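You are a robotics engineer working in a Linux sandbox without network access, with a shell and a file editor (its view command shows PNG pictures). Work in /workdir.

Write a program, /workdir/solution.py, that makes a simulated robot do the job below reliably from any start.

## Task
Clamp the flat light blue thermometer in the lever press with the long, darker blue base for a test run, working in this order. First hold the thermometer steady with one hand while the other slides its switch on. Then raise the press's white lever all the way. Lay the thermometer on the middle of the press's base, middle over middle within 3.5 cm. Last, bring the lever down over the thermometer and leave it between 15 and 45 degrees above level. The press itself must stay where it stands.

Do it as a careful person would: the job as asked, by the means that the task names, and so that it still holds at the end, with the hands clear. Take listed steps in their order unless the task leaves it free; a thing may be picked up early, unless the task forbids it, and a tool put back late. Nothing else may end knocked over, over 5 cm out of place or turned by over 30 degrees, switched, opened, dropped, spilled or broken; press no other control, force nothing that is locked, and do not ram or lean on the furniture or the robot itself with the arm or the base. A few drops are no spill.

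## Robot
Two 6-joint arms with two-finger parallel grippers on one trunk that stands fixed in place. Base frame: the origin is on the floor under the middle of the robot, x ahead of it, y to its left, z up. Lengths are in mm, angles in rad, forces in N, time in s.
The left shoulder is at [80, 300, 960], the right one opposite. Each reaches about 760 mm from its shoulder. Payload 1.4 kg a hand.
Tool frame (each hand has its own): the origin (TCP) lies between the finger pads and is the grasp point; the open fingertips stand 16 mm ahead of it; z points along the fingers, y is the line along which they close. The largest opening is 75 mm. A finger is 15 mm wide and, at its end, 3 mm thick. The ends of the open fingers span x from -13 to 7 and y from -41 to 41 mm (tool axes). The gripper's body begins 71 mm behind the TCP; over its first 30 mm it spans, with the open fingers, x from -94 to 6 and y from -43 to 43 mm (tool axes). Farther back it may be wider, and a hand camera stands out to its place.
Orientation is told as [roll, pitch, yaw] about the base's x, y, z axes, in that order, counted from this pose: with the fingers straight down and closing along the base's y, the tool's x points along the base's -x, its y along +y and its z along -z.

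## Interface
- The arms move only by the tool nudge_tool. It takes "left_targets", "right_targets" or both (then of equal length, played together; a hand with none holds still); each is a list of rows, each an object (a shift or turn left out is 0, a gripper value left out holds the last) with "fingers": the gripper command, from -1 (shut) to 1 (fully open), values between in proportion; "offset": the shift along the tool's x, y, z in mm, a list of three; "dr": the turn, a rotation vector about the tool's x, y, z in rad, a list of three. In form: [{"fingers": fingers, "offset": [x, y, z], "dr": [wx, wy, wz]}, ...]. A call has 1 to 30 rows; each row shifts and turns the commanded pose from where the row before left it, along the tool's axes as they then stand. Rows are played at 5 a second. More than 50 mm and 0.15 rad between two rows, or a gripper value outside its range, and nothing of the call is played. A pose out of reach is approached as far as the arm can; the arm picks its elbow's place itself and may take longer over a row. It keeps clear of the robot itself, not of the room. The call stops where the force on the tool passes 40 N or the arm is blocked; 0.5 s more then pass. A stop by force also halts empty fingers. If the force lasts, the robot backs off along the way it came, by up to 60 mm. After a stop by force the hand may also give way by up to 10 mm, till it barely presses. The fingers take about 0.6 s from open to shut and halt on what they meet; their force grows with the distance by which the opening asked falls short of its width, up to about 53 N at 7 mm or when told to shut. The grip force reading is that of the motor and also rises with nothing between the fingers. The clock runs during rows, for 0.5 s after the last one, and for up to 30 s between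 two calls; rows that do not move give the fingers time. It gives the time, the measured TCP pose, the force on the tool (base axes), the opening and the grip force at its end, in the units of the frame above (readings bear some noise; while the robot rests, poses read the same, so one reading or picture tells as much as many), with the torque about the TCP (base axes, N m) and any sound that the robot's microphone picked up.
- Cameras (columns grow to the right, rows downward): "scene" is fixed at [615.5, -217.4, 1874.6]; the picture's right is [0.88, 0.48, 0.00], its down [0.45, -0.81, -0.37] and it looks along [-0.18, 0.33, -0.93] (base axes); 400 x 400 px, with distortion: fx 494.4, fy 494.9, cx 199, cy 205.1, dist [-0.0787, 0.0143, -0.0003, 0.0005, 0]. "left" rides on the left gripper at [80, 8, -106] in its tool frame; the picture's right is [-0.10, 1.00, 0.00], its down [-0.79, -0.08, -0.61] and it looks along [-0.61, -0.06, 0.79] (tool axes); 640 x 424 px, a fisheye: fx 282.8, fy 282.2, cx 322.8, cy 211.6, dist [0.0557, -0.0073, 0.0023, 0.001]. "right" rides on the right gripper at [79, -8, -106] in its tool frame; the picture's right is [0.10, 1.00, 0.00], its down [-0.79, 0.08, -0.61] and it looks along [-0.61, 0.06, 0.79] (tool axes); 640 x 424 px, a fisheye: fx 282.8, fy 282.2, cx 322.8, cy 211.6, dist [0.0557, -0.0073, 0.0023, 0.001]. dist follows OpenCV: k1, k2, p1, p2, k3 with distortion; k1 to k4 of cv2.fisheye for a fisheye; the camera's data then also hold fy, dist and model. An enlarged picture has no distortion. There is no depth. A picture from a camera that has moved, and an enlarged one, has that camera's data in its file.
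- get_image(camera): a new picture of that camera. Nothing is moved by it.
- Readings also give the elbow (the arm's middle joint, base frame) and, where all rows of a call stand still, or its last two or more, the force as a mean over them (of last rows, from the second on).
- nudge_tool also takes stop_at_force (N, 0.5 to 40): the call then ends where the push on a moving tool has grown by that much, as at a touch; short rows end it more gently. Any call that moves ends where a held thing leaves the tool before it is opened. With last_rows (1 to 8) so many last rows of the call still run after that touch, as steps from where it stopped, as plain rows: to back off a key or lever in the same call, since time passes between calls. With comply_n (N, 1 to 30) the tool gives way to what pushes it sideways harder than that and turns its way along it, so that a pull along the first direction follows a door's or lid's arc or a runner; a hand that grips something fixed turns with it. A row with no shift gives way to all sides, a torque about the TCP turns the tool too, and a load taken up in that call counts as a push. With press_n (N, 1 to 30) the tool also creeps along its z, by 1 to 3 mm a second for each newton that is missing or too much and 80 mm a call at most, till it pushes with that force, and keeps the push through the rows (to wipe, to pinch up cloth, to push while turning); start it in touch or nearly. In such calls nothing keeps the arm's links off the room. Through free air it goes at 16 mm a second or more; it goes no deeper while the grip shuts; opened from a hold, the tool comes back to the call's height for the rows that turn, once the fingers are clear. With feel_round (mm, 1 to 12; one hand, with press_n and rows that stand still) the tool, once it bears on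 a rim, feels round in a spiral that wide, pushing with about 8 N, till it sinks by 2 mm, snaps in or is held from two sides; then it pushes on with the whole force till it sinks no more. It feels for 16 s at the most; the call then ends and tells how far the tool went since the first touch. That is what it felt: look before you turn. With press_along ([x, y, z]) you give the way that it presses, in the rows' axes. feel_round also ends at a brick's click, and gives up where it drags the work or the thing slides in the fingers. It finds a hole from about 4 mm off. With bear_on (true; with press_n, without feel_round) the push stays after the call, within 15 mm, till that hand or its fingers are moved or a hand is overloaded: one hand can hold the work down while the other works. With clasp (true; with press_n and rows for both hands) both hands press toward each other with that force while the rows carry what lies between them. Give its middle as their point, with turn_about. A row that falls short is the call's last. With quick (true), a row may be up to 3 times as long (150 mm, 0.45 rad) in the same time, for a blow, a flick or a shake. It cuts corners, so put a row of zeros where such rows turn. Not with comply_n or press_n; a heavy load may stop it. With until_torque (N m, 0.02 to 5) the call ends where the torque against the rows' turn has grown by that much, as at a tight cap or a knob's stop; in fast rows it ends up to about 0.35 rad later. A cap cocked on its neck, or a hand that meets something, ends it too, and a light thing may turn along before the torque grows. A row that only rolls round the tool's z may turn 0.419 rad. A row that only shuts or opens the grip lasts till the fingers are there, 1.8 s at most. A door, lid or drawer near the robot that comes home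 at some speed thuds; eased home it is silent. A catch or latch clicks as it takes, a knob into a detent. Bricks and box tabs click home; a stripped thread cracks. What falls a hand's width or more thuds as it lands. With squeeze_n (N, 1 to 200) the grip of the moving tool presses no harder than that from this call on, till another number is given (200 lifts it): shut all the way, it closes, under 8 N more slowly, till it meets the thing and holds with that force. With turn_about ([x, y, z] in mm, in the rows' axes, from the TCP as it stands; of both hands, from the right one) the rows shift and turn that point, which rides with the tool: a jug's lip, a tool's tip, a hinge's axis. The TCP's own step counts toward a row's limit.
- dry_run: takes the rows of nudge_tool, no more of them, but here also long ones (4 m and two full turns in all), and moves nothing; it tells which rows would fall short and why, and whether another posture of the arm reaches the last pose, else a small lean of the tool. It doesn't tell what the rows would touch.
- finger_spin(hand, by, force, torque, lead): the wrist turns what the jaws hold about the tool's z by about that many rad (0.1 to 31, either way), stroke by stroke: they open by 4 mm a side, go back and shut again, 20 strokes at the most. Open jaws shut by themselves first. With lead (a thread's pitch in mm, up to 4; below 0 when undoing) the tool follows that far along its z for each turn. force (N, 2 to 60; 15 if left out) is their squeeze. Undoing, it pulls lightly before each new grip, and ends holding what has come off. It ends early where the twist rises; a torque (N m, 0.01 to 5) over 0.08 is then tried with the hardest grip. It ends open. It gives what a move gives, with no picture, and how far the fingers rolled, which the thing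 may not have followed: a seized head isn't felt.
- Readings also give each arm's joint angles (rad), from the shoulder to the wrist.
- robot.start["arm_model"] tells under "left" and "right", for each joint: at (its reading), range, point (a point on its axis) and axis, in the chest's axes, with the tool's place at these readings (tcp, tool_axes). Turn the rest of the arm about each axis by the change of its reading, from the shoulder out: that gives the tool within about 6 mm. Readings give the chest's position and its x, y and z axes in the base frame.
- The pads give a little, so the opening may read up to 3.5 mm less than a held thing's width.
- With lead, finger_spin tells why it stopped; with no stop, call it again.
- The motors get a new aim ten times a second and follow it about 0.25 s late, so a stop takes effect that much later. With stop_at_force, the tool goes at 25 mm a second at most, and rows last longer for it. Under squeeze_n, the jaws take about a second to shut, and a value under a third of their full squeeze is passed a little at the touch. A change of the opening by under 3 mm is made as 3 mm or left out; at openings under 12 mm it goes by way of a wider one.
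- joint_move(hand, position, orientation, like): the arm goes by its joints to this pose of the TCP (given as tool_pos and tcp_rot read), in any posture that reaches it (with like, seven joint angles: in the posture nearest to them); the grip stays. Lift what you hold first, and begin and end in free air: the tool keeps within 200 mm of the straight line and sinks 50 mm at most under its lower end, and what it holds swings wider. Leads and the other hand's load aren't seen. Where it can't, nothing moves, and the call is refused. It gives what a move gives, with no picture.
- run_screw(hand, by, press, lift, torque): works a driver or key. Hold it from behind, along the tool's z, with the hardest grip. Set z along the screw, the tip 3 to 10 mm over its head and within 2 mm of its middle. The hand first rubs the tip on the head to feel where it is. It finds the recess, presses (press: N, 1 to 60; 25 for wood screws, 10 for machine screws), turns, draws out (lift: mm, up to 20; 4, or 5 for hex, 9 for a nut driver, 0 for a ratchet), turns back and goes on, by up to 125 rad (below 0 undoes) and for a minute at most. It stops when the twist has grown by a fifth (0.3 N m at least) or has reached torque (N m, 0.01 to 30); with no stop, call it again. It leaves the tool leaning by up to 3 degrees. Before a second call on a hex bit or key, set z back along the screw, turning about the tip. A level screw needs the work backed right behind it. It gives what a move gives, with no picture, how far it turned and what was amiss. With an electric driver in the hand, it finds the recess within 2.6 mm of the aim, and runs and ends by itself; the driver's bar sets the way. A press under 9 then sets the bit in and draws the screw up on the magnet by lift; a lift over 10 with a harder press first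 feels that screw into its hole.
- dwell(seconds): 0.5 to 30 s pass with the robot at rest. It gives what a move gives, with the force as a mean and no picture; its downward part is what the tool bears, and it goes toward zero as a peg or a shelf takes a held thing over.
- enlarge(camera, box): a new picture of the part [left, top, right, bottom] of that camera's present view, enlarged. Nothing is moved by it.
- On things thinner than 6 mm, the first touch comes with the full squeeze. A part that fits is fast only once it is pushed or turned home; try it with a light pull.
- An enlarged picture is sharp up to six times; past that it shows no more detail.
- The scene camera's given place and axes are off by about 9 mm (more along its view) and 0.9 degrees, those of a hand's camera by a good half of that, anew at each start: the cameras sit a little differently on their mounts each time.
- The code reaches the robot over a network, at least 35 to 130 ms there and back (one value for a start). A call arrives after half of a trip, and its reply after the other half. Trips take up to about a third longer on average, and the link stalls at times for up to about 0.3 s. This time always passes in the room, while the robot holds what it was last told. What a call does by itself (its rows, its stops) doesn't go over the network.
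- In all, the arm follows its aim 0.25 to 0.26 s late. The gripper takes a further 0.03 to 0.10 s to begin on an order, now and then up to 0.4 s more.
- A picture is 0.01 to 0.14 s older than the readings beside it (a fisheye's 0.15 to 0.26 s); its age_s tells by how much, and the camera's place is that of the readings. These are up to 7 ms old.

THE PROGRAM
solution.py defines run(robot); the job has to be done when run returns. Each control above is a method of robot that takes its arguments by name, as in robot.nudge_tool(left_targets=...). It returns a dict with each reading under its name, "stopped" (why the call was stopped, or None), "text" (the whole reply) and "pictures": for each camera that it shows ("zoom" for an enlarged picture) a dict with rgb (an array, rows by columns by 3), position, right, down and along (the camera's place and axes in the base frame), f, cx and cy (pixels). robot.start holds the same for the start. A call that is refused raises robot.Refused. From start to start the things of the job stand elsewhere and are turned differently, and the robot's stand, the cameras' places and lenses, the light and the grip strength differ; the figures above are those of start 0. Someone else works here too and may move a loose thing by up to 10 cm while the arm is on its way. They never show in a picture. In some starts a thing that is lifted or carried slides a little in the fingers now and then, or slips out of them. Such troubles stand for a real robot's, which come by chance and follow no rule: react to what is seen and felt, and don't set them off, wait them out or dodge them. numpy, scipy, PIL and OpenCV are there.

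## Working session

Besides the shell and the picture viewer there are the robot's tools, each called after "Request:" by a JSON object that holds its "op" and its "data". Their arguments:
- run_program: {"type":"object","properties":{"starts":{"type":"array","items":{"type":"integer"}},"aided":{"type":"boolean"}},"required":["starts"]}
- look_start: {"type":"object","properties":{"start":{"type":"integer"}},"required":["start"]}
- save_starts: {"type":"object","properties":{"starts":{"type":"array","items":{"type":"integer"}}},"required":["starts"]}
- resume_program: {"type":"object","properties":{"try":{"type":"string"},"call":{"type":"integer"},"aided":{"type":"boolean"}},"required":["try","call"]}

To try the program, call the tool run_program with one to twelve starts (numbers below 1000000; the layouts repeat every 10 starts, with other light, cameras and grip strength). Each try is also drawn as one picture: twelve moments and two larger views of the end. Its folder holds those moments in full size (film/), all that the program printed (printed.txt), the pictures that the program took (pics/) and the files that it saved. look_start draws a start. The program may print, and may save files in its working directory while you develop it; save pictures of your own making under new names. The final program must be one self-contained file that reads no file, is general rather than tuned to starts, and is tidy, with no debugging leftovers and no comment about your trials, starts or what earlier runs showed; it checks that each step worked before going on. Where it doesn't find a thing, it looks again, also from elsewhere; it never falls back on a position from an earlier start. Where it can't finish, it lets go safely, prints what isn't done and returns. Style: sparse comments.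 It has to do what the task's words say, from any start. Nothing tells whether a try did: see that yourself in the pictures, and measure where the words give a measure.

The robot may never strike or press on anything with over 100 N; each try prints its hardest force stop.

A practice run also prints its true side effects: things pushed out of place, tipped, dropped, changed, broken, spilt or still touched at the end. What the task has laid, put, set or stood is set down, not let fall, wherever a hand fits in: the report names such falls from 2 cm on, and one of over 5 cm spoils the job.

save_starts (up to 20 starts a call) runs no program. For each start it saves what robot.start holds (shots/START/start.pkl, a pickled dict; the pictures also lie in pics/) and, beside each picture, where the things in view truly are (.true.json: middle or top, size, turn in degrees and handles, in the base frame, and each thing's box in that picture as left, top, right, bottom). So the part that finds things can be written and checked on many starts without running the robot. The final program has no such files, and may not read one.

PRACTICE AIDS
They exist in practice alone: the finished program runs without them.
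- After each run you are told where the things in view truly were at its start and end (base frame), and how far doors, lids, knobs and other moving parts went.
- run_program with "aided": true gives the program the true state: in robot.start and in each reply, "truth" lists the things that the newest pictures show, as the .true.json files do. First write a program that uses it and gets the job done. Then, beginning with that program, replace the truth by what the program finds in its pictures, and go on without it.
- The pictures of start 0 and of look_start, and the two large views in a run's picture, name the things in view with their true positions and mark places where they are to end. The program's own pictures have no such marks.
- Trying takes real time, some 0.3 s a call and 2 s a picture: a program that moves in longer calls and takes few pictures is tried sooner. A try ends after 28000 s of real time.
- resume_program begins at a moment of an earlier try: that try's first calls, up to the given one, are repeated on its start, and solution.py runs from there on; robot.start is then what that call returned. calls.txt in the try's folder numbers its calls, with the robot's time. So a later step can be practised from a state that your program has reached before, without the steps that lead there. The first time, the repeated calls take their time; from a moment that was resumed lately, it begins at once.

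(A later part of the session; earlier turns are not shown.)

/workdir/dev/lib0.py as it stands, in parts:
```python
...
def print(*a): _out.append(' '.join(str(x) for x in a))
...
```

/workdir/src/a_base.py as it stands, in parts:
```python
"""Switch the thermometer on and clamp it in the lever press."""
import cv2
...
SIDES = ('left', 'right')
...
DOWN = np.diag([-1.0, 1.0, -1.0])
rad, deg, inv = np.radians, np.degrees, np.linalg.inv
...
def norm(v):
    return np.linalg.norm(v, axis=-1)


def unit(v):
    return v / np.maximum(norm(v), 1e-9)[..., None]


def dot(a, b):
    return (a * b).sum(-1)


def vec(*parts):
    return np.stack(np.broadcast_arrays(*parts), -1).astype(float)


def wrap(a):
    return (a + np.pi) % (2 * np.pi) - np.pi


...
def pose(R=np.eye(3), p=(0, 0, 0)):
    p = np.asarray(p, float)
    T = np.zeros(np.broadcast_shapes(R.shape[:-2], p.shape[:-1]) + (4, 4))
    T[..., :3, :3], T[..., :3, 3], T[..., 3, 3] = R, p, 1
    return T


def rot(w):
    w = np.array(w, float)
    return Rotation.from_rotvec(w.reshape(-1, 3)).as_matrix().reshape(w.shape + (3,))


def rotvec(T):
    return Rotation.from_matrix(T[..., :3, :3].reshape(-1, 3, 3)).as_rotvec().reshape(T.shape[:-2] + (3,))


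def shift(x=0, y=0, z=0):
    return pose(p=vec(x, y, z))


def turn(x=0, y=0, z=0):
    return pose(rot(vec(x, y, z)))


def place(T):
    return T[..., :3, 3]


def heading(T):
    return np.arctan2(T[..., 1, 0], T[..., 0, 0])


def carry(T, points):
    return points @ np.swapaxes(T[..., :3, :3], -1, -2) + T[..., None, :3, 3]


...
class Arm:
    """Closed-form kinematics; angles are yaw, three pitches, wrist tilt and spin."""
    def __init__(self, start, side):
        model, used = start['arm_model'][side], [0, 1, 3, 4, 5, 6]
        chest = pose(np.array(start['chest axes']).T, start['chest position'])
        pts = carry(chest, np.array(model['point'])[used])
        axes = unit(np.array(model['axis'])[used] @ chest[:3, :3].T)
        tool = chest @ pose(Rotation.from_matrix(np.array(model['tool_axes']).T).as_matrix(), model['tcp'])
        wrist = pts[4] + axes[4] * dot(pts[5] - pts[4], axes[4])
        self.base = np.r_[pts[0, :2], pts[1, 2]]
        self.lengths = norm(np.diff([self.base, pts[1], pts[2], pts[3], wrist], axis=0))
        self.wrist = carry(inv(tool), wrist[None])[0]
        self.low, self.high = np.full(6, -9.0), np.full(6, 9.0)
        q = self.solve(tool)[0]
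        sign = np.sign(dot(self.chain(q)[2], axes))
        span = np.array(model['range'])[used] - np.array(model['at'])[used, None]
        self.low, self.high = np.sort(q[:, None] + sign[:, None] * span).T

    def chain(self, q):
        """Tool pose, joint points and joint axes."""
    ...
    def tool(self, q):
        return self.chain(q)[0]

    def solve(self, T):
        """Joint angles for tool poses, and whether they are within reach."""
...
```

View /tmp/a.png

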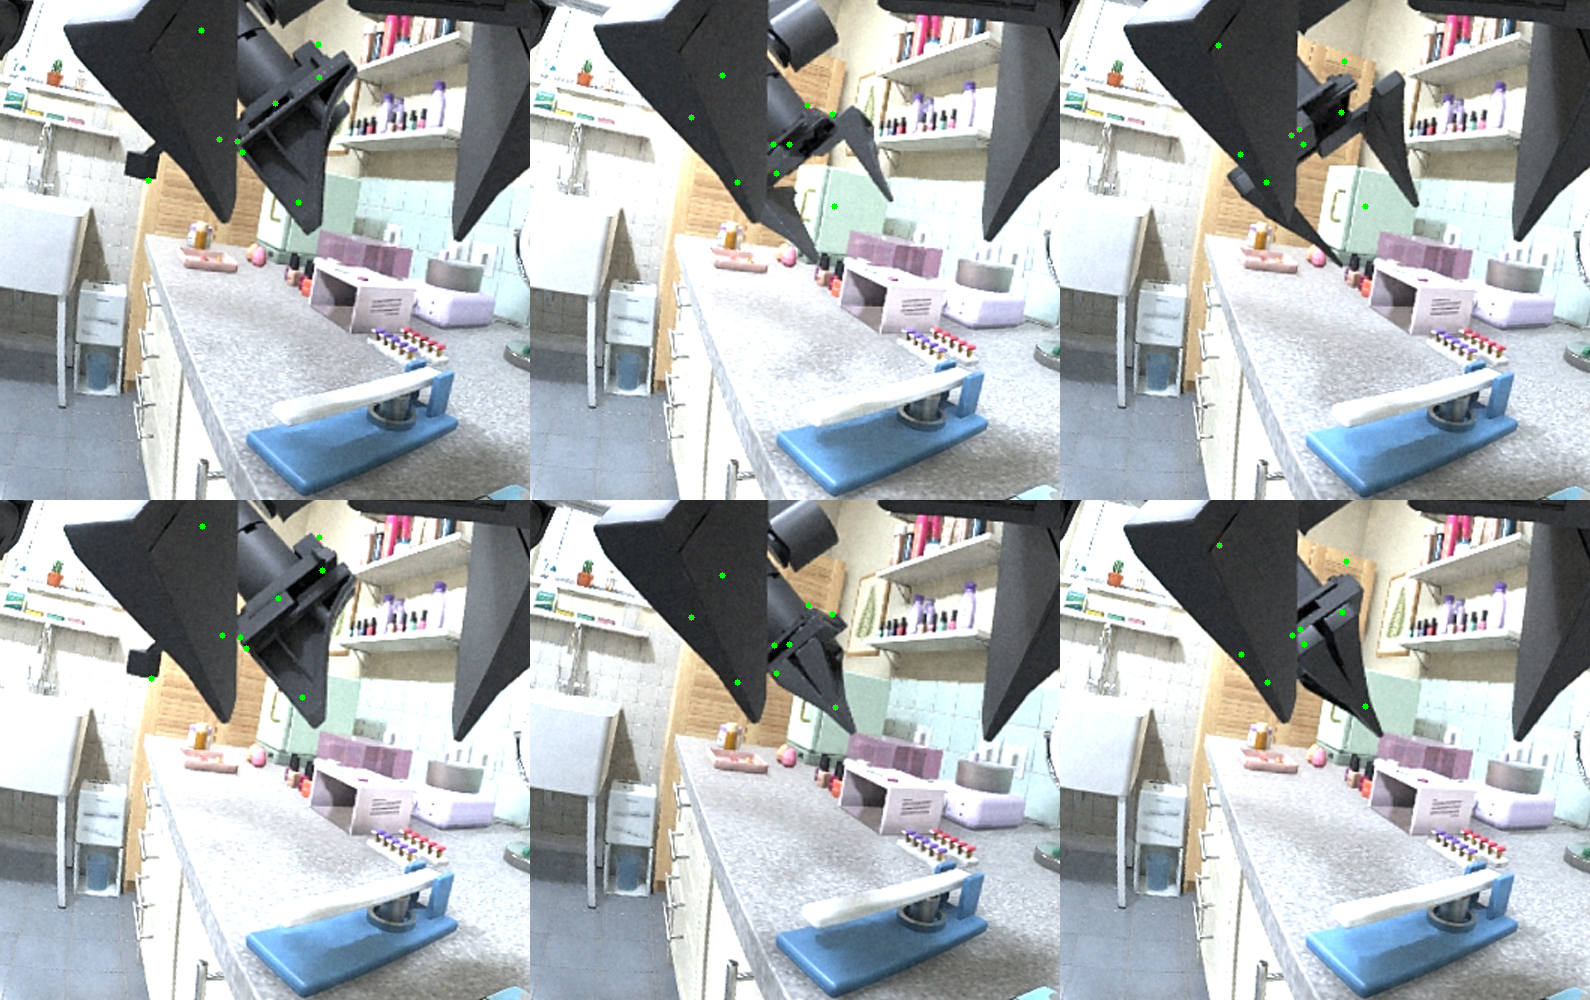

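```bash
cd /workdir/src; sed -i 's/^FRICTION = .*/SLACK = rad([0.25, 0.65, 0.45, 0.4, 0.27, 0.33])/' a_base.py; cat > b_shape.py <<'E'


# ---------------------------------------------------------------- shapes

# Balls (x, y, z, radius) in the tool frame; a finger's y counts from its pad.
FINGER = np.array([
    (3, 2, 13, 3), (-4, 2, 13, 3), (-10, 2, 12, 3), (2, 3, 4, 4), (-8, 3, 4, 4), (-17, 3, 4, 4),
    (1, 4, -8, 5), (-12, 4, -8, 5), (-25, 4, -8, 5), (-1, 6, -21, 7), (-17, 6, -21, 7), (-33, 6, -21, 7),
    (-3, 9, -36, 10), (-22, 9, -36, 10), (-42, 9, -36, 10),
    (-6, 12, -55, 13), (-30, 12, -55, 13), (-54, 12, -55, 13), (-78, 12, -60, 13)], float)
PALM = np.array([(x, y, -82, 18) for x in (-11, -44, -77) for y in (-28, 0, 28)]
                + [(-44, 0, -112, 36), (-44, 0, -150, 38)], float)
CAMERA = np.array([(15, 0, -118, 12), (45, 0, -118, 12), (84, 0, -112, 24)], float)
LINKS = [(3, 0.6, 40), (3, 0, 42), (2, 0.8, 42), (2, 0.6, 42), (2, 0.4, 42), (2, 0.2, 42), (2, 0, 48)]
PADS = np.r_[:12, 19:31]
HAND = 2 * len(FINGER) + len(PALM)


def hand_balls(gap):
    finger = FINGER + [0, gap / 2, 0, 0]
    return np.vstack([finger, finger * [1, -1, 1, 1], PALM, CAMERA])


def arm_balls(arm, q, gap):
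    T, pts, _ = arm.chain(q)
    hand = hand_balls(gap)
    links = np.stack([pts[..., j, :] * (1 - t) + pts[..., j + 1, :] * t for j, t, _ in LINKS], -2)
    return np.concatenate([carry(T, hand[:, :3]), links], -2), np.r_[hand[:, 3], [r for _, _, r in LINKS]]


# Both things have their origin under their middle. The press's x points to its hinge,
# the thermometer's x away from its switch, which slides along -y.
HINGE = np.array([85, 0, 50.0])
BASE_TOP, LEVER_UP, SWITCH_WAY = 14, rad(80), 13


def lever_frame(angle):
    return shift(*HINGE) @ turn(y=angle)


def parts(kind, joint):
    """Rounded boxes: colour, whether it moves, middle, half sizes, edge radius."""
    if kind == 'press':
        rows = [('blue', 0, (0, 0, 7), (100, 40, 7), 6),
                ('blue', 0, (84.2, 18.2, 35), (13.8, 3.7, 25), 2),
                ('blue', 0, (84.2, -18.2, 35), (13.8, 3.7, 25), 2),
                ('white', 1, (-87.5, 0, 0), (97.5, 11.1, 6.5), 4.8),
                (None, 1, (-50, 0, -20), (12, 12, 14), 2),
                (None, 0, (35, 0, 17), (22, 22, 3), 0)]
    else:
        rows = [('blue', 0, (0, 0, 11), (55, 22, 11), 9.4),
                ('dark', 0, (-35, 0, 22.3), (8, 13, 0), 0),
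                ('dark', 0, (5.2, 0, 22.3), (10.1, 18.1, 0), 0),
                (None, 0, (-35, 6.5 - joint, 27), (7, 5.8, 5), 2)]
    return [(colour, moves, (lever_frame(joint) if moves else np.eye(4)) @ shift(*middle), np.array(half, float), r)
            for colour, moves, middle, half, r in rows]


def distance(boxes, T, points):
    """Signed distance from points to the nearest of the boxes of a thing at T."""
    best = np.inf
    for _, _, B, half, r in boxes:
        d = np.abs(carry(inv(T @ B), points)) - (half - r)
        best = np.minimum(best, norm(np.maximum(d, 0)) + np.minimum(d.max(-1), 0) - r)
    return best


def ray_entry(box, eye, points):
    local = carry(inv(box[2]), np.vstack([eye, points]))
    d = local[1:] - local[0] + 1e-9
    a, b = (-box[3] - 1 - local[0]) / d, (box[3] + 1 - local[0]) / d
    enter, leave = np.minimum(a, b).max(1), np.maximum(a, b).min(1)
    return np.where(enter < leave, enter, np.inf)


def box_edges(half, r, eye, spacing):
    """Rows of point, outward normal and tangent on the outline of a rounded box."""
    inner, rows = half - r, []
    for a in np.flatnonzero(inner >= 2):
        b = [k for k in range(3) if k != a]
        n = max(2, int(2 * inner[a] / (spacing if r else spacing / 2)))
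        along = ((np.arange(n) + 0.5) / n * 2 - 1) * (inner[a] - (0 if r else 1.5))
        for corner in np.array([(1, 1), (1, -1), (-1, 1), (-1, -1)]):
            if r:
                d = eye[b] - inner[b] * corner
                angles = np.arctan2(d[1], d[0]) + np.array([1, -1]) * np.arccos(min(1, r / norm(d)))
                normals = [m for m in vec(np.cos(angles), np.sin(angles)) if (m * corner >= 0).all()]
            else:
                normals = [np.array([corner[0], 0.0])] if corner[1] > 0 else []
            for m in normals:
                block = np.zeros((n, 3, 3))
                block[:, 0, a], block[:, 2, a] = along, 1
                block[:, 0, b], block[:, 1, b] = inner[b] * corner + r * m, m
                rows.append(block)
    return np.concatenate(rows) if rows else np.zeros((0, 3, 3))


def outline(kind, joint, eye, spacing=4.0):
    """The edges that show from eye, with their colours and whether they are on the lever."""
    boxes = parts(kind, joint)
    edges, colours, moving = [], [], []
    for i, (colour, moves, B, half, r) in enumerate(boxes):
        if colour is None:
            continue
        e = box_edges(half, r, carry(inv(B), eye[None])[0], spacing) @ B[:3, :3].T
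        e[:, 0] += place(B)
        for j, other in enumerate(boxes):
            if j != i and other[3][2] > 0 and (r or j):
                entry = ray_entry(other, eye, e[:, 0])
                e = e[np.isinf(entry) if other[0] in (colour, None) else entry > 1]
        edges.append(e)
        colours += [colour] * len(e)
        moving += [moves] * len(e)
    return np.concatenate(edges), np.array(colours), np.array(moving, bool)


def finger_outline(gap):
    line = np.array([(-44, 2.1, -27), (-34, 1.7, -13), (-25, 1.8, 0), (-12, 0, 14), (-4, 0, 16), (5.9, 0, 16),
                     (5.9, 2.9, 16), (6, 4.3, 8), (6, 5.8, 0), (6, 7.4, -10), (6, 11.5, -20), (6, 15.7, -30),
                     (6, 19.9, -40), (6, 23.1, -48)]) + [0, gap / 2, 0]
    step = np.diff(line, axis=0)
    points = np.vstack([line[:-1] + t * step for t in (0.17, 0.5, 0.83)])
    tangents = np.tile(unit(step), (3, 1))
    one = np.stack([points, np.cross(tangents, points - [80, 0, -106]), tangents], 1)
    one[:, 1] = unit(one[:, 1])
    return np.concatenate([one, one * [1, -1, 1]])
E
cat > c_see.py <<'E'


# ---------------------------------------------------------------- seeing

class View:
    """A picture, with the arm's joint angles if it is a hand camera's."""

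    def __init__(self, picture, side='scene', arm=None, q=None):
        self.side, self.q = side, q
        axes = np.column_stack([picture['right'], picture['down'], picture['along']])
        self.given = pose(Rotation.from_matrix(axes).as_matrix(), picture['position'])
        self.mount = None if arm is None else inv(arm.tool(q)) @ self.given
        self.focal = np.array([picture['f'], picture.get('fy') or picture['f']])
        self.centre = np.array([picture['cx'], picture['cy']])
        self.dist, self.fisheye = picture.get('dist'), picture.get('model') == 'fisheye'
        rgb = np.asarray(picture['rgb'], np.float32) + 10
        blue, light = np.log(rgb[..., 2] / rgb[..., 0]), np.log(rgb.mean(2))
        self.maps = {'blue': blue, 'white': light - blue, 'dark': -0.5 * light,
                     'green': np.log(rgb[..., 1] / rgb[..., 0])}
        rows, cols = np.indices(blue.shape)
        self.clear = np.pad(np.ones_like(blue)[2:-2, 2:-2], 2)
        if self.fisheye:
            self.clear[np.hypot(cols - self.centre[0], rows - self.centre[1]) > 320] = 0

    def pixels(self, points):
        k, xy, z = self.dist, points[..., :2], points[..., 2]
        if self.fisheye:
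            r = np.maximum(norm(xy), 1e-9)
            t = np.minimum(np.arctan2(r, z), 1.5)
            scale = t * np.polyval([*k[3::-1], 1], t * t) / r
        else:
            scale = 1 / np.maximum(z, 1)
            if k is not None:
                scale = scale * np.polyval([k[1], k[0], 1], np.minimum(dot(xy, xy) * scale ** 2, 1))
        return xy * scale[..., None] * self.focal + self.centre

    def at(self, image, uv):
        uv = np.atleast_3d(uv.T).T.astype(np.float32) if uv.ndim == 2 else uv.astype(np.float32)
        return cv2.remap(image, uv[..., 0], uv[..., 1], cv2.INTER_LINEAR)

    def shows(self, uv):
        return self.at(self.clear, uv.reshape(-1, 1, 2)).reshape(uv.shape[:-1]) > 0.99

    def hide(self, centres, radii):
        for c, r in zip(centres, radii):
            if c[2] > r / 2:
                u, v = self.pixels(c)
                size = self.focal[0] * np.arcsin(min(1, r / norm(c)))
                cv2.circle(self.clear, (int(u), int(v)), int(1.1 * size + 2), 0, -1)

    def find_edges(self, M, edges, colours, reach):
        """For each model edge point the strongest edge across it, within reach pixels."""
        uv, out, along = (self.pixels(carry(M, edges[:, 0] + 0.1 * d)) for d in (0, edges[:, 1], edges[:, 2]))
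        n = unit((along - uv)[:, ::-1] * [1, -1])
        n *= np.sign(dot(out - uv, n))[:, None]
        steps = np.arange(-reach - 3, reach + 3.01, 0.5)
        lines = uv[:, None] + steps[:, None] * n[:, None]
        profile = sum((colours == c)[:, None] * self.at(self.maps[c], lines) for c in set(colours))
        profile = cv2.GaussianBlur(profile, (0, 1), 1.6)
        drop, steps = (profile[:, :-4] - profile[:, 4:])[:, 4:-4], steps[6:-6]
        j = (drop * np.exp(-0.5 * (steps / (1.2 * reach)) ** 2))[:, 1:-1].argmax(1) + 1
        a, b, c = (drop[np.arange(len(j)), j + d] for d in (-1, 0, 1))
        found = uv + (steps[j] + 0.5 * np.clip(0.5 * (a - c) / np.minimum(a - 2 * b + c, -1e-6), -1, 1))[:, None] * n
        shown = self.shows(uv)
        return found, n, shown & self.shows(found) & (b > 0.09) & (b >= a) & (b >= c), shown


# What is estimated: the errors of the arms and cameras, the counter's height and the two things.
JOINTS = {'left': np.r_[0:6], 'right': np.r_[12:18]}
MOUNT = {'left': np.r_[6:12], 'right': np.r_[18:24], 'scene': np.r_[24:30]}
TOP, LEVER = 30, 34
THING = {'press': np.r_[31:35], 'thermometer': np.r_[35:41]}
ARM_DOUBT = np.r_[rad([0.6, 1.2, 1.5, 3, 2, 2]), [0.007] * 3, 4.5, 3, 5.5]
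ARM_DRIFT = rad([0.1, 0.2, 0.25, 0.4, 0.3, 0.3])
MARKS = np.array([[(bx, y, 22), (ox, y, 22)] for bx, ox in ((-17, -35), (-17, 5), (25, 5), (-48, -35))
                  for y in (-9, 0, 9)] + [[(25, 0, 22), (42, 0, 22)]], float)


class World:
    """Kalman filter fed by fitting the things' outlines to pictures."""

    def __init__(self, arms, top):
        self.arms, self.switch = arms, 0
        self.x = np.zeros(41)
        self.x[TOP] = top
        self.P = np.diag(np.r_[ARM_DOUBT, ARM_DOUBT, [0.011] * 3, 7, 7, 12, 40, np.ones(10)] ** 2)

    @property
    def top(self):
        return self.x[TOP]

    def joint(self, kind):
        return self.x[LEVER] if kind == 'press' else self.switch

    def thing(self, kind, x=None):
        x = self.x if x is None else x
        v = np.moveaxis(x[..., THING[kind]], -1, 0)
        T = shift(v[0], v[1], x[..., TOP]) @ turn(z=v[2])
        return T if kind == 'press' else T @ shift(z=v[3]) @ turn(v[4], v[5])

    def camera(self, view, x=None):
        x = self.x if x is None else x
        e = x[..., MOUNT[view.side]]
        mount = view.given if view.side == 'scene' else view.mount
        T = pose(rot(e[..., :3]) @ mount[:3, :3], place(mount) + e[..., 3:])
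        return T if view.side == 'scene' else self.arms[view.side].tool(view.q + x[..., JOINTS[view.side]]) @ T

    def doubt(self, index, spread, value=None):
        """Forget what was known of these numbers."""
        self.P[index, :] = self.P[:, index] = 0
        self.P[index, index] = np.square(spread)
        if value is not None:
            self.x[index] = value

    def put(self, T, loose=False):
        """Expect the thermometer near T, lying flat unless loose."""
        tilt = rotvec(turn(z=-heading(T)) @ T)[:2]
        value = [*place(T)[:2], heading(T), *((place(T)[2] - self.top, *tilt) if loose else (0, 0, 0))]
        self.doubt(THING['thermometer'], [40, 40, 0.3, *((8, 0.12, 0.12) if loose else (0.2, 0.003, 0.003))], value)

    def relative(self, view, kind, x):
        if kind == 'fingers':
            return inv(self.camera(view, x)) @ self.arms[view.side].tool(view.q + x[..., JOINTS[view.side]])
        return inv(self.camera(view, x)) @ self.thing(kind, x)

    def fit(self, view, kind, guess, reach_mm, gap=75):
        """Share of the outline that fits, number of fitting points, and the updated state."""
        index = MOUNT[view.side]
        if kind != 'fingers':
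            index = np.r_[index, JOINTS.get(view.side, []), TOP, THING[kind]].astype(int)
        prior = self.P[np.ix_(index, index)]
        prior_inv, probe = inv(prior), np.minimum(np.sqrt(np.diag(prior)), 0.1) / 100
        x, lead = self.x.copy(), guess
        pixel = view.focal[0] / max(norm(place(self.relative(view, kind, guess))), 140)
        noise = max(0.7, 0.45 * pixel)
        for reach in np.maximum(np.array([1, 0.6, 0.4, 0.25, 0.15]) * reach_mm * pixel, 3):
            M = self.relative(view, kind, lead)
            if kind == 'fingers':
                edges = finger_outline(gap)
                colours, moving = np.full(len(edges), 'dark'), np.zeros(len(edges), bool)
            else:
                joint = lead[LEVER] if kind == 'press' else self.switch
                edges, colours, moving = outline(kind, joint, place(inv(M)))
            found, n, ok, shown = view.find_edges(M, edges, colours, reach)
            if ok.sum() < 25:
                return 0, 0, None
            on_lever = carry(inv(lever_frame(lead[LEVER])), edges[ok, 0])

            def misfit(x):
                points = np.where(moving[ok, None], carry(lever_frame(x[..., LEVER]), on_lever), edges[ok, 0])
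                return dot(view.pixels(carry(self.relative(view, kind, x), points)) - found[ok], n[ok])

            soft = max(noise, reach / 5)
            x, r = lead.copy(), misfit(lead)
            for _ in range(4):
                nearby = np.tile(x, (len(index), 1))
                nearby[np.arange(len(index)), index] += probe
                slope = (misfit(nearby) - r) / probe[:, None]
                weighted = slope / (soft ** 2 + r ** 2) / 2
                info = weighted @ slope.T + prior_inv
                x[index] -= np.linalg.solve(info, weighted @ r + prior_inv @ (x - self.x)[index])
                r = misfit(x)
            lead = x
        good = (np.abs(r) < 1.6 * noise).sum()
        gain = self.P[:, index] @ prior_inv
        state = self.x + gain @ (x - self.x)[index], self.P - gain @ (prior - inv(info)) @ gain.T
        return good / max(shown.sum(), 1), good, state

    def search(self, view, kind, radius, turns, count=3):
        """States with the thing where its colours match best around its expected place."""
        T, camera, step = self.thing(kind), self.camera(view), 3
        n, pad = int(radius / step), 42
        xs = np.arange(-n - pad, n + pad + 1) * step
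        layers, peaks = {}, []

        def window(colour, p):
            z = round(p[2] / 6) * 6
            if z not in layers:
                layers[z] = view.pixels(carry(inv(camera), place(T) + vec(xs[:, None], xs, z)))
            if (colour, z) not in layers:
                layers[colour, z] = np.where(view.shows(layers[z]), view.at(view.maps[colour], layers[z]), np.nan)
            i, j = np.rint(p[:2] / step).astype(int) + pad
            return layers[colour, z][i:i + 2 * n + 1, j:j + 2 * n + 1]

        for a in turns:
            R = turn(z=a) @ pose(T[:3, :3])
            eye = (place(camera) - place(T)) @ R[:3, :3]
            edges, colours, _ = outline(kind, self.joint(kind), eye, 10)
            edges, colours = edges[colours != 'dark'], list(colours[colours != 'dark'])
            pairs = edges[:, :1] + np.array([[-4], [4]]) * edges[:, 1:2]
            if kind == 'thermometer':
                pairs, colours = np.concatenate([pairs, MARKS]), colours + ['blue'] * len(MARKS)
            score = 0
            for (p, q), colour in zip(carry(R, pairs), colours):
                contrast = np.clip(window(colour, p) - window(colour, q), -0.3, 0.3) - 0.1
                score = score + np.where(np.isnan(contrast), 0, contrast)
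            i, j = np.unravel_index(score.argmax(), score.shape)
            peaks.append((score[i, j], (i - n) * step, (j - n) * step, a))
        guesses = []
        for _, *move in sorted(peaks, reverse=True):
            x = self.x.copy()
            x[THING[kind][:3]] += move
            if len(guesses) < count and all(norm((x - g)[THING[kind][:3]] * [1, 1, 80]) > 15 for g in guesses):
                guesses.append(x)
        return guesses

    def adopt(self, view, kind, guesses, reach=8, gap=75):
        """Take over the best fit from these guesses, if it is good enough."""
        share, good, state = max((self.fit(view, kind, g, reach, gap) for g in guesses), key=lambda f: f[0] * f[1])
        if share < 0.55 or good < 40:
            return False
        self.x, self.P = state[0], (state[1] + state[1].T) / 2
        return True

    def see(self, view, kind, radius=0, swing=0):
        """Update from a picture; the thing may be radius mm and swing rad off."""
        if view.side != 'scene':
            self.P[JOINTS[view.side], JOINTS[view.side]] += ARM_DRIFT ** 2
        guesses = [self.x]
        if radius:
            guesses += self.search(view, kind, radius, np.linspace(-swing, swing, int(swing / rad(2)) | 1))
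        return self.adopt(view, kind, guesses)

    def see_fingers(self, view, gap):
        guesses = [self.x.copy() for _ in range(7)]
        for g, move in zip(guesses[1:], np.vstack([np.eye(3), -np.eye(3)])):
            g[MOUNT[view.side][3:]] += 7 * move
        return self.adopt(view, 'fingers', guesses, 10, gap)
E
cd ../dev; cat > tv.py <<'E'
import pickle,glob,time,json,sys
exec(open('../src/a_base.py').read()+open('../src/b_shape.py').read()+open('../src/c_see.py').read())
np.set_printoptions(precision=1,suppress=True,linewidth=200)
def read(S,h): return pose(Rotation.from_euler('xyz',S[h+'_tcp_rot']).as_matrix()@DOWN,S[h+'_tool_pos'])
_fit=World.fit; LOG=[]
def fit(s,*a):
    r=_fit(s,*a); LOG.append((round(float(r[0]),2),int(r[1]))); return r
World.fit=fit
if __name__=='__main__':
  for f in sorted(glob.glob('../shots/*/start.pkl'),key=lambda f:int(f.split('/')[2]))[:int(sys.argv[1])]:
    st=pickle.load(open(f,'rb')); tr={t['name']:t for t in json.load(open(f[:-9]+'pics/000_scene.true.json'))['things']}
    arms={h:Arm(st,h) for h in SIDES}; w=World(arms,880); out=[f.split('/')[2]]; t0=time.time()
    for h in SIDES:
        LOG.clear(); ok=w.see_fingers(View(st['pictures'][h],h,arms[h],arms[h].solve(read(st,h))[0]),75); out+=[ok,max(LOG)]
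    v=View(st['pictures']['scene'])
    for kind,name in (('press','pill crusher'),('thermometer','bath thermometer')):
        if kind=='press': w.doubt(THING[kind],[300,300,3,.01],[550,0,0,0])
        else: w.doubt(THING[kind],[300,300,3,.2,.003,.003],[550,0,0,0,0,0])
        LOG.clear(); ok=w.see(v,kind,400,np.pi); T=w.thing(kind)
        out+=[ok,LOG[1:],(place(T)-tr[name]['centre'])[:2],round(deg(wrap(heading(T)-rad(tr[name]['yaw']+(kind!='press')*90))),1)]
    print(*out,round(w.top),round(time.time()-t0,1))
E
python tv.py 6
```

```text
Traceback (most recent call last):
  File "/workdir/dev/tv.py", line 19, in <module>
    LOG.clear(); ok=w.see(v,kind,400,np.pi); T=w.thing(kind)
                    ~~~~~^^^^^^^^^^^^^^^^^^
  File "<string>", line 502, in see
  File "<string>", line 476, in search
  File "<string>", line 462, in window
  File "<string>", line 323, in shows
  File "<string>", line 320, in at
cv2.error: OpenCV(4.12.0) /io/opencv/modules/imgproc/src/imgwarp.cpp:1713: error: (-215:Assertion failed) dst.cols < SHRT_MAX && dst.rows < SHRT_MAX && src.cols < SHRT_MAX && src.rows < SHRT_MAX in function 'remap'
```

```bash
cd /workdir/src; python - <<'E'
s=open('c_see.py').read()
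s=s.replace("""        uv = np.atleast_3d(uv.T).T.astype(np.float32) if uv.ndim == 2 else uv.astype(np.float32)
        return cv2.remap(image, uv[..., 0], uv[..., 1], cv2.INTER_LINEAR)
""","""        lookup = uv.astype(np.float32).reshape(len(uv), -1, 2)
        return cv2.remap(image, lookup, None, cv2.INTER_LINEAR).reshape(uv.shape[:-1])
""")
s=s.replace("self.at(self.clear, uv.reshape(-1, 1, 2)).reshape(uv.shape[:-1]) > 0.99","self.at(self.clear, uv) > 0.99")
open('c_see.py','w').write(s)
E
cd ../dev; python tv.py 40
```

```text
0 True (0.94, 73) True (0.91, 71) True [(0.92, 168), (0.84, 163), (0.52, 102)] [-4.2 14.4] 1.1 True [(0.75, 99), (0.6, 79), (0.59, 77)] [-2.  17.2] 0.6 880 2.1
1 True (0.91, 71) True (0.9, 70) True [(0.97, 190), (0.83, 177), (0.62, 133)] [-10.  -14.2] -0.0 True [(0.79, 104), (0.38, 50), (0.39, 52)] [-8.8 -8.1] 0.1 894 2.1
2 True (0.94, 73) True (0.88, 69) True [(0.95, 188), (0.78, 164), (0.0, 0)] [13.4 -1.4] -0.8 True [(0.77, 102), (0.38, 50), (0.38, 50)] [8.3 2.6] -1.0 888 2.1
3 True (0.96, 75) True (0.96, 75) True [(0.95, 201), (0.9, 176), (0.52, 102)] [22.1  2.1] -0.2 True [(0.78, 103), (0.58, 77), (0.58, 77)] [19.5  3.7] -0.8 877 2.1
4 True (0.85, 66) True (0.9, 70) True [(0.96, 190), (0.82, 165), (0.54, 112)] [7.1 2.7] -0.4 True [(0.74, 98), (0.29, 38), (0.3, 40)] [4.6 6.5] 0.2 883 2.1
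5 True (0.9, 70) True (0.94, 73) True [(0.91, 172), (0.8, 152), (0.41, 75)] [8.6 8.8] 0.0 True [(0.74, 98), (0.58, 76), (0.57, 75)] [ 7.  16.2] 0.1 877 2.1
6 True (0.87, 68) True (0.94, 73) True [(0.92, 188), (0.86, 169), (0.7, 144)] [-5.7 -4.6] -0.8 True [(0.63, 82), (0.45, 59), (0.45, 60)] [-7.7  0.4] -0.9 896 2.1
7 True (0.94, 73) True (0.91, 71) True [(0.92, 194), (0.86, 168), (0.78, 153)] [-1.8  0.2] -0.9 True [(0.77, 102), (0.59, 78), (0.58, 76)] [-4.   1.3] -0.9 882 2.2
8 True (0.92, 72) True (0.83, 65) True [(0.96, 199), (0.88, 172), (0.0, 0)] [ 0.2 16.9] 0.3 True [(0.62, 82), (0.42, 55), (0.38, 50)] [ 1.9 20.5] 0.0 891 2.1
9 True (0.94, 73) True (0.91, 71) True [(0.97, 198), (0.87, 171), (0.68, 140)] [ 6.1 12.7] 0.0 True [(0.74, 98), (0.56, 74), (0.57, 75)] [ 8.7 16.9] 0.2 900 2.1
10 True (0.92, 72) True (0.95, 74) True [(0.98, 182), (0.85, 155), (0.54, 106)] [0.  3.1] -0.6 True [(0.8, 105), (0.58, 76), (0.59, 77)] [-2.3  4.6] -0.8 900 2.1
11 True (0.88, 69) True (0.92, 72) True [(0.92, 182), (0.83, 175), (0.48, 101)] [7.3 6.3] -0.0 True [(0.83, 109), (0.64, 84), (0.61, 81)] [ 8.1 11.6] 0.1 889 2.0
12 True (0.92, 72) True (0.94, 73) True [(0.86, 177), (0.72, 145), (0.58, 113)] [-24.8  -5.5] -0.7 True [(0.92, 121), (0.71, 93), (0.72, 94)] [-26.6  -3.3] -0.6 871 2.2
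13 True (0.9, 70) True (0.91, 71) True [(0.96, 199), (0.9, 176), (0.57, 113)] [3.2 9.4] 0.6 True [(0.69, 91), (0.55, 72), (0.55, 73)] [ 2.7 11.9] 0.2 877 2.2
14 True (0.92, 72) True (0.87, 68) True [(0.96, 193), (0.9, 170), (0.53, 105)] [-12.6  -1.1] -0.5 True [(0.74, 96), (0.73, 95), (0.48, 64)] [-14.6   2.7] -0.2 884 2.4
15 True (0.9, 70) True (0.94, 73) True [(0.97, 194), (0.9, 164), (0.0, 0)] [ 5.6 -5.5] 0.7 True [(0.79, 104), (0.64, 85), (0.62, 82)] [6.8 1.3] 0.4 887 2.2
16 True (0.91, 71) True (0.92, 72) True [(0.95, 185), (0.89, 173), (0.59, 113)] [-6.1 14.9] -0.9 True [(0.82, 106), (0.4, 53), (0.4, 53)] [-8.2 19. ] -1.0 893 2.2
17 True (0.9, 70) True (0.94, 73) True [(0.92, 194), (0.88, 172), (0.57, 113)] [6.3 4.7] -0.1 True [(0.7, 92), (0.48, 63), (0.42, 55)] [4.8 6.8] -0.1 893 2.1
18 True (0.95, 74) True (0.88, 69) True [(0.85, 167), (0.73, 143), (0.61, 119)] [-5.1 -4.3] -0.9 True [(0.8, 106), (0.58, 77), (0.57, 75)] [-5.5 -2. ] -0.6 875 2.0
19 True (0.87, 68) True (0.88, 69) True [(0.94, 195), (0.91, 179), (0.0, 0)] [ 9.2 12. ] -0.4 True [(0.77, 102), (0.58, 76), (0.57, 75)] [10.8 16.4] 0.0 886 2.0
20 True (0.91, 71) True (0.92, 72) True [(0.95, 182), (0.83, 157), (0.0, 0)] [7.8 4.4] 1.0 True [(0.85, 111), (0.36, 48), (0.36, 47)] [9.1 7.7] 1.0 878 2.0
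21 True (0.91, 71) True (0.92, 72) True [(0.99, 183), (0.86, 161), (0.86, 160)] [-10.3  10. ] -0.5 True [(0.78, 103), (0.37, 49), (0.37, 49)] [-12.4  18.7] -0.4 913 2.1
22 True (0.91, 71) True (0.86, 67) True [(0.96, 178), (0.87, 159), (0.64, 122)] [8.4 5.2] -0.0 True [(0.78, 103), (0.42, 55), (0.58, 76)] [ 6.9 10.9] 0.1 874 2.0
23 True (0.94, 73) True (0.87, 68) True [(0.93, 196), (0.9, 178), (0.58, 113)] [14.3 17. ] 1.1 True [(0.8, 105), (0.42, 56), (0.42, 56)] [14.1 18.7] 0.4 883 2.1
24 True (0.9, 70) True (0.94, 73) True [(0.97, 177), (0.85, 157), (0.59, 115)] [11.6 -1.6] -0.7 True [(0.8, 105), (0.62, 82), (0.62, 82)] [8.5 3.4] -0.1 874 2.1
25 True (0.94, 73) True (0.85, 66) True [(0.95, 199), (0.84, 164), (0.32, 64)] [-14.7   3.9] -0.2 True [(0.79, 104), (0.59, 78), (0.58, 76)] [-17.2  10.5] -0.2 886 2.1
26 True (0.94, 73) True (0.91, 71) True [(0.98, 189), (0.89, 172), (0.55, 111)] [-12.2  -9. ] 0.5 True [(0.86, 112), (0.63, 83), (0.63, 83)] [-7.2 -5.6] 0.9 881 2.1
27 True (0.91, 71) True (0.91, 71) True [(0.97, 200), (0.87, 171), (0.62, 123)] [0.1 3.1] -0.3 True [(0.75, 98), (0.56, 74), (0.55, 73)] [-0.7  4.9] -0.3 882 2.1
28 True (0.91, 71) True (0.92, 72) True [(0.94, 194), (0.9, 177), (0.0, 0)] [-3.5  6.2] -0.2 True [(0.67, 89), (0.45, 59), (0.45, 59)] [-3.7  8.7] 0.1 897 2.0
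30 True (0.92, 72) True (0.94, 73) True [(0.98, 199), (0.91, 174), (0.47, 96)] [11.2 16.1] 0.9 True [(0.81, 106), (0.56, 74), (0.6, 79)] [11.1 18.7] 0.9 885 2.1
31 True (0.95, 74) True (0.9, 70) True [(0.93, 176), (0.87, 162), (0.6, 110)] [ 1.1 10.9] -0.2 True [(0.64, 84), (0.43, 57), (0.49, 65)] [-1.7 16.9] -0.6 892 2.1
32 True (0.91, 71) True (0.9, 70) True [(0.96, 192), (0.83, 173), (0.64, 135)] [ -4.5 -10.1] -0.7 True [(0.72, 95), (0.33, 43), (0.3, 40)] [-8.8 -5.3] -0.4 896 2.1
33 True (0.9, 70) True (0.94, 73) True [(0.91, 187), (0.89, 174), (0.66, 130)] [ 9.9 16.2] 0.4 True [(0.65, 85), (0.42, 55), (0.48, 63)] [ 8. 19.] -0.0 887 2.0
34 True (0.94, 73) True (0.9, 70) True [(0.97, 179), (0.84, 154), (0.58, 109)] [-11.6  18.8] -0.1 True [(0.79, 104), (0.55, 73), (0.58, 76)] [-12.2  24.8] 0.8 891 2.1
35 True (0.87, 68) True (0.91, 71) True [(0.94, 189), (0.86, 168), (0.0, 0)] [ 20.  -14.6] 0.3 True [(0.74, 98), (0.55, 73), (0.57, 75)] [19.4 -7.1] -0.5 878 2.1
36 True (0.91, 71) True (0.91, 71) True [(0.96, 196), (0.89, 173), (0.61, 119)] [17.5  5.8] -0.4 True [(0.71, 93), (0.61, 80), (0.59, 78)] [16.2 10.2] -0.5 893 2.1
37 True (0.91, 71) True (0.88, 69) True [(0.88, 165), (0.84, 155), (0.68, 130)] [ 7.4 10.5] 0.5 True [(0.91, 118), (0.61, 80), (0.63, 83)] [ 8.2 12.4] 1.0 878 2.1
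38 True (0.88, 69) True (0.87, 68) True [(0.95, 202), (0.92, 181), (0.6, 117)] [ -6.7 -11.8] -0.6 True [(0.79, 104), (0.55, 72), (0.55, 73)] [-6.4 -8.3] -0.3 906 2.1
40 True (0.94, 73) True (0.92, 72) True [(0.97, 194), (0.81, 168), (0.5, 105)] [-3.9 10.1] -0.7 True [(0.81, 107), (0.39, 51), (0.37, 49)] [-6.5 11.7] -1.0 880 2.1
41 True (0.94, 73) True (0.95, 74) True [(0.95, 186), (0.83, 170), (0.44, 91)] [-14.6  -9.7] -0.2 True [(0.78, 103), (0.39, 51), (0.38, 50)] [-14.8  -3.5] -0.1 904 2.1
```

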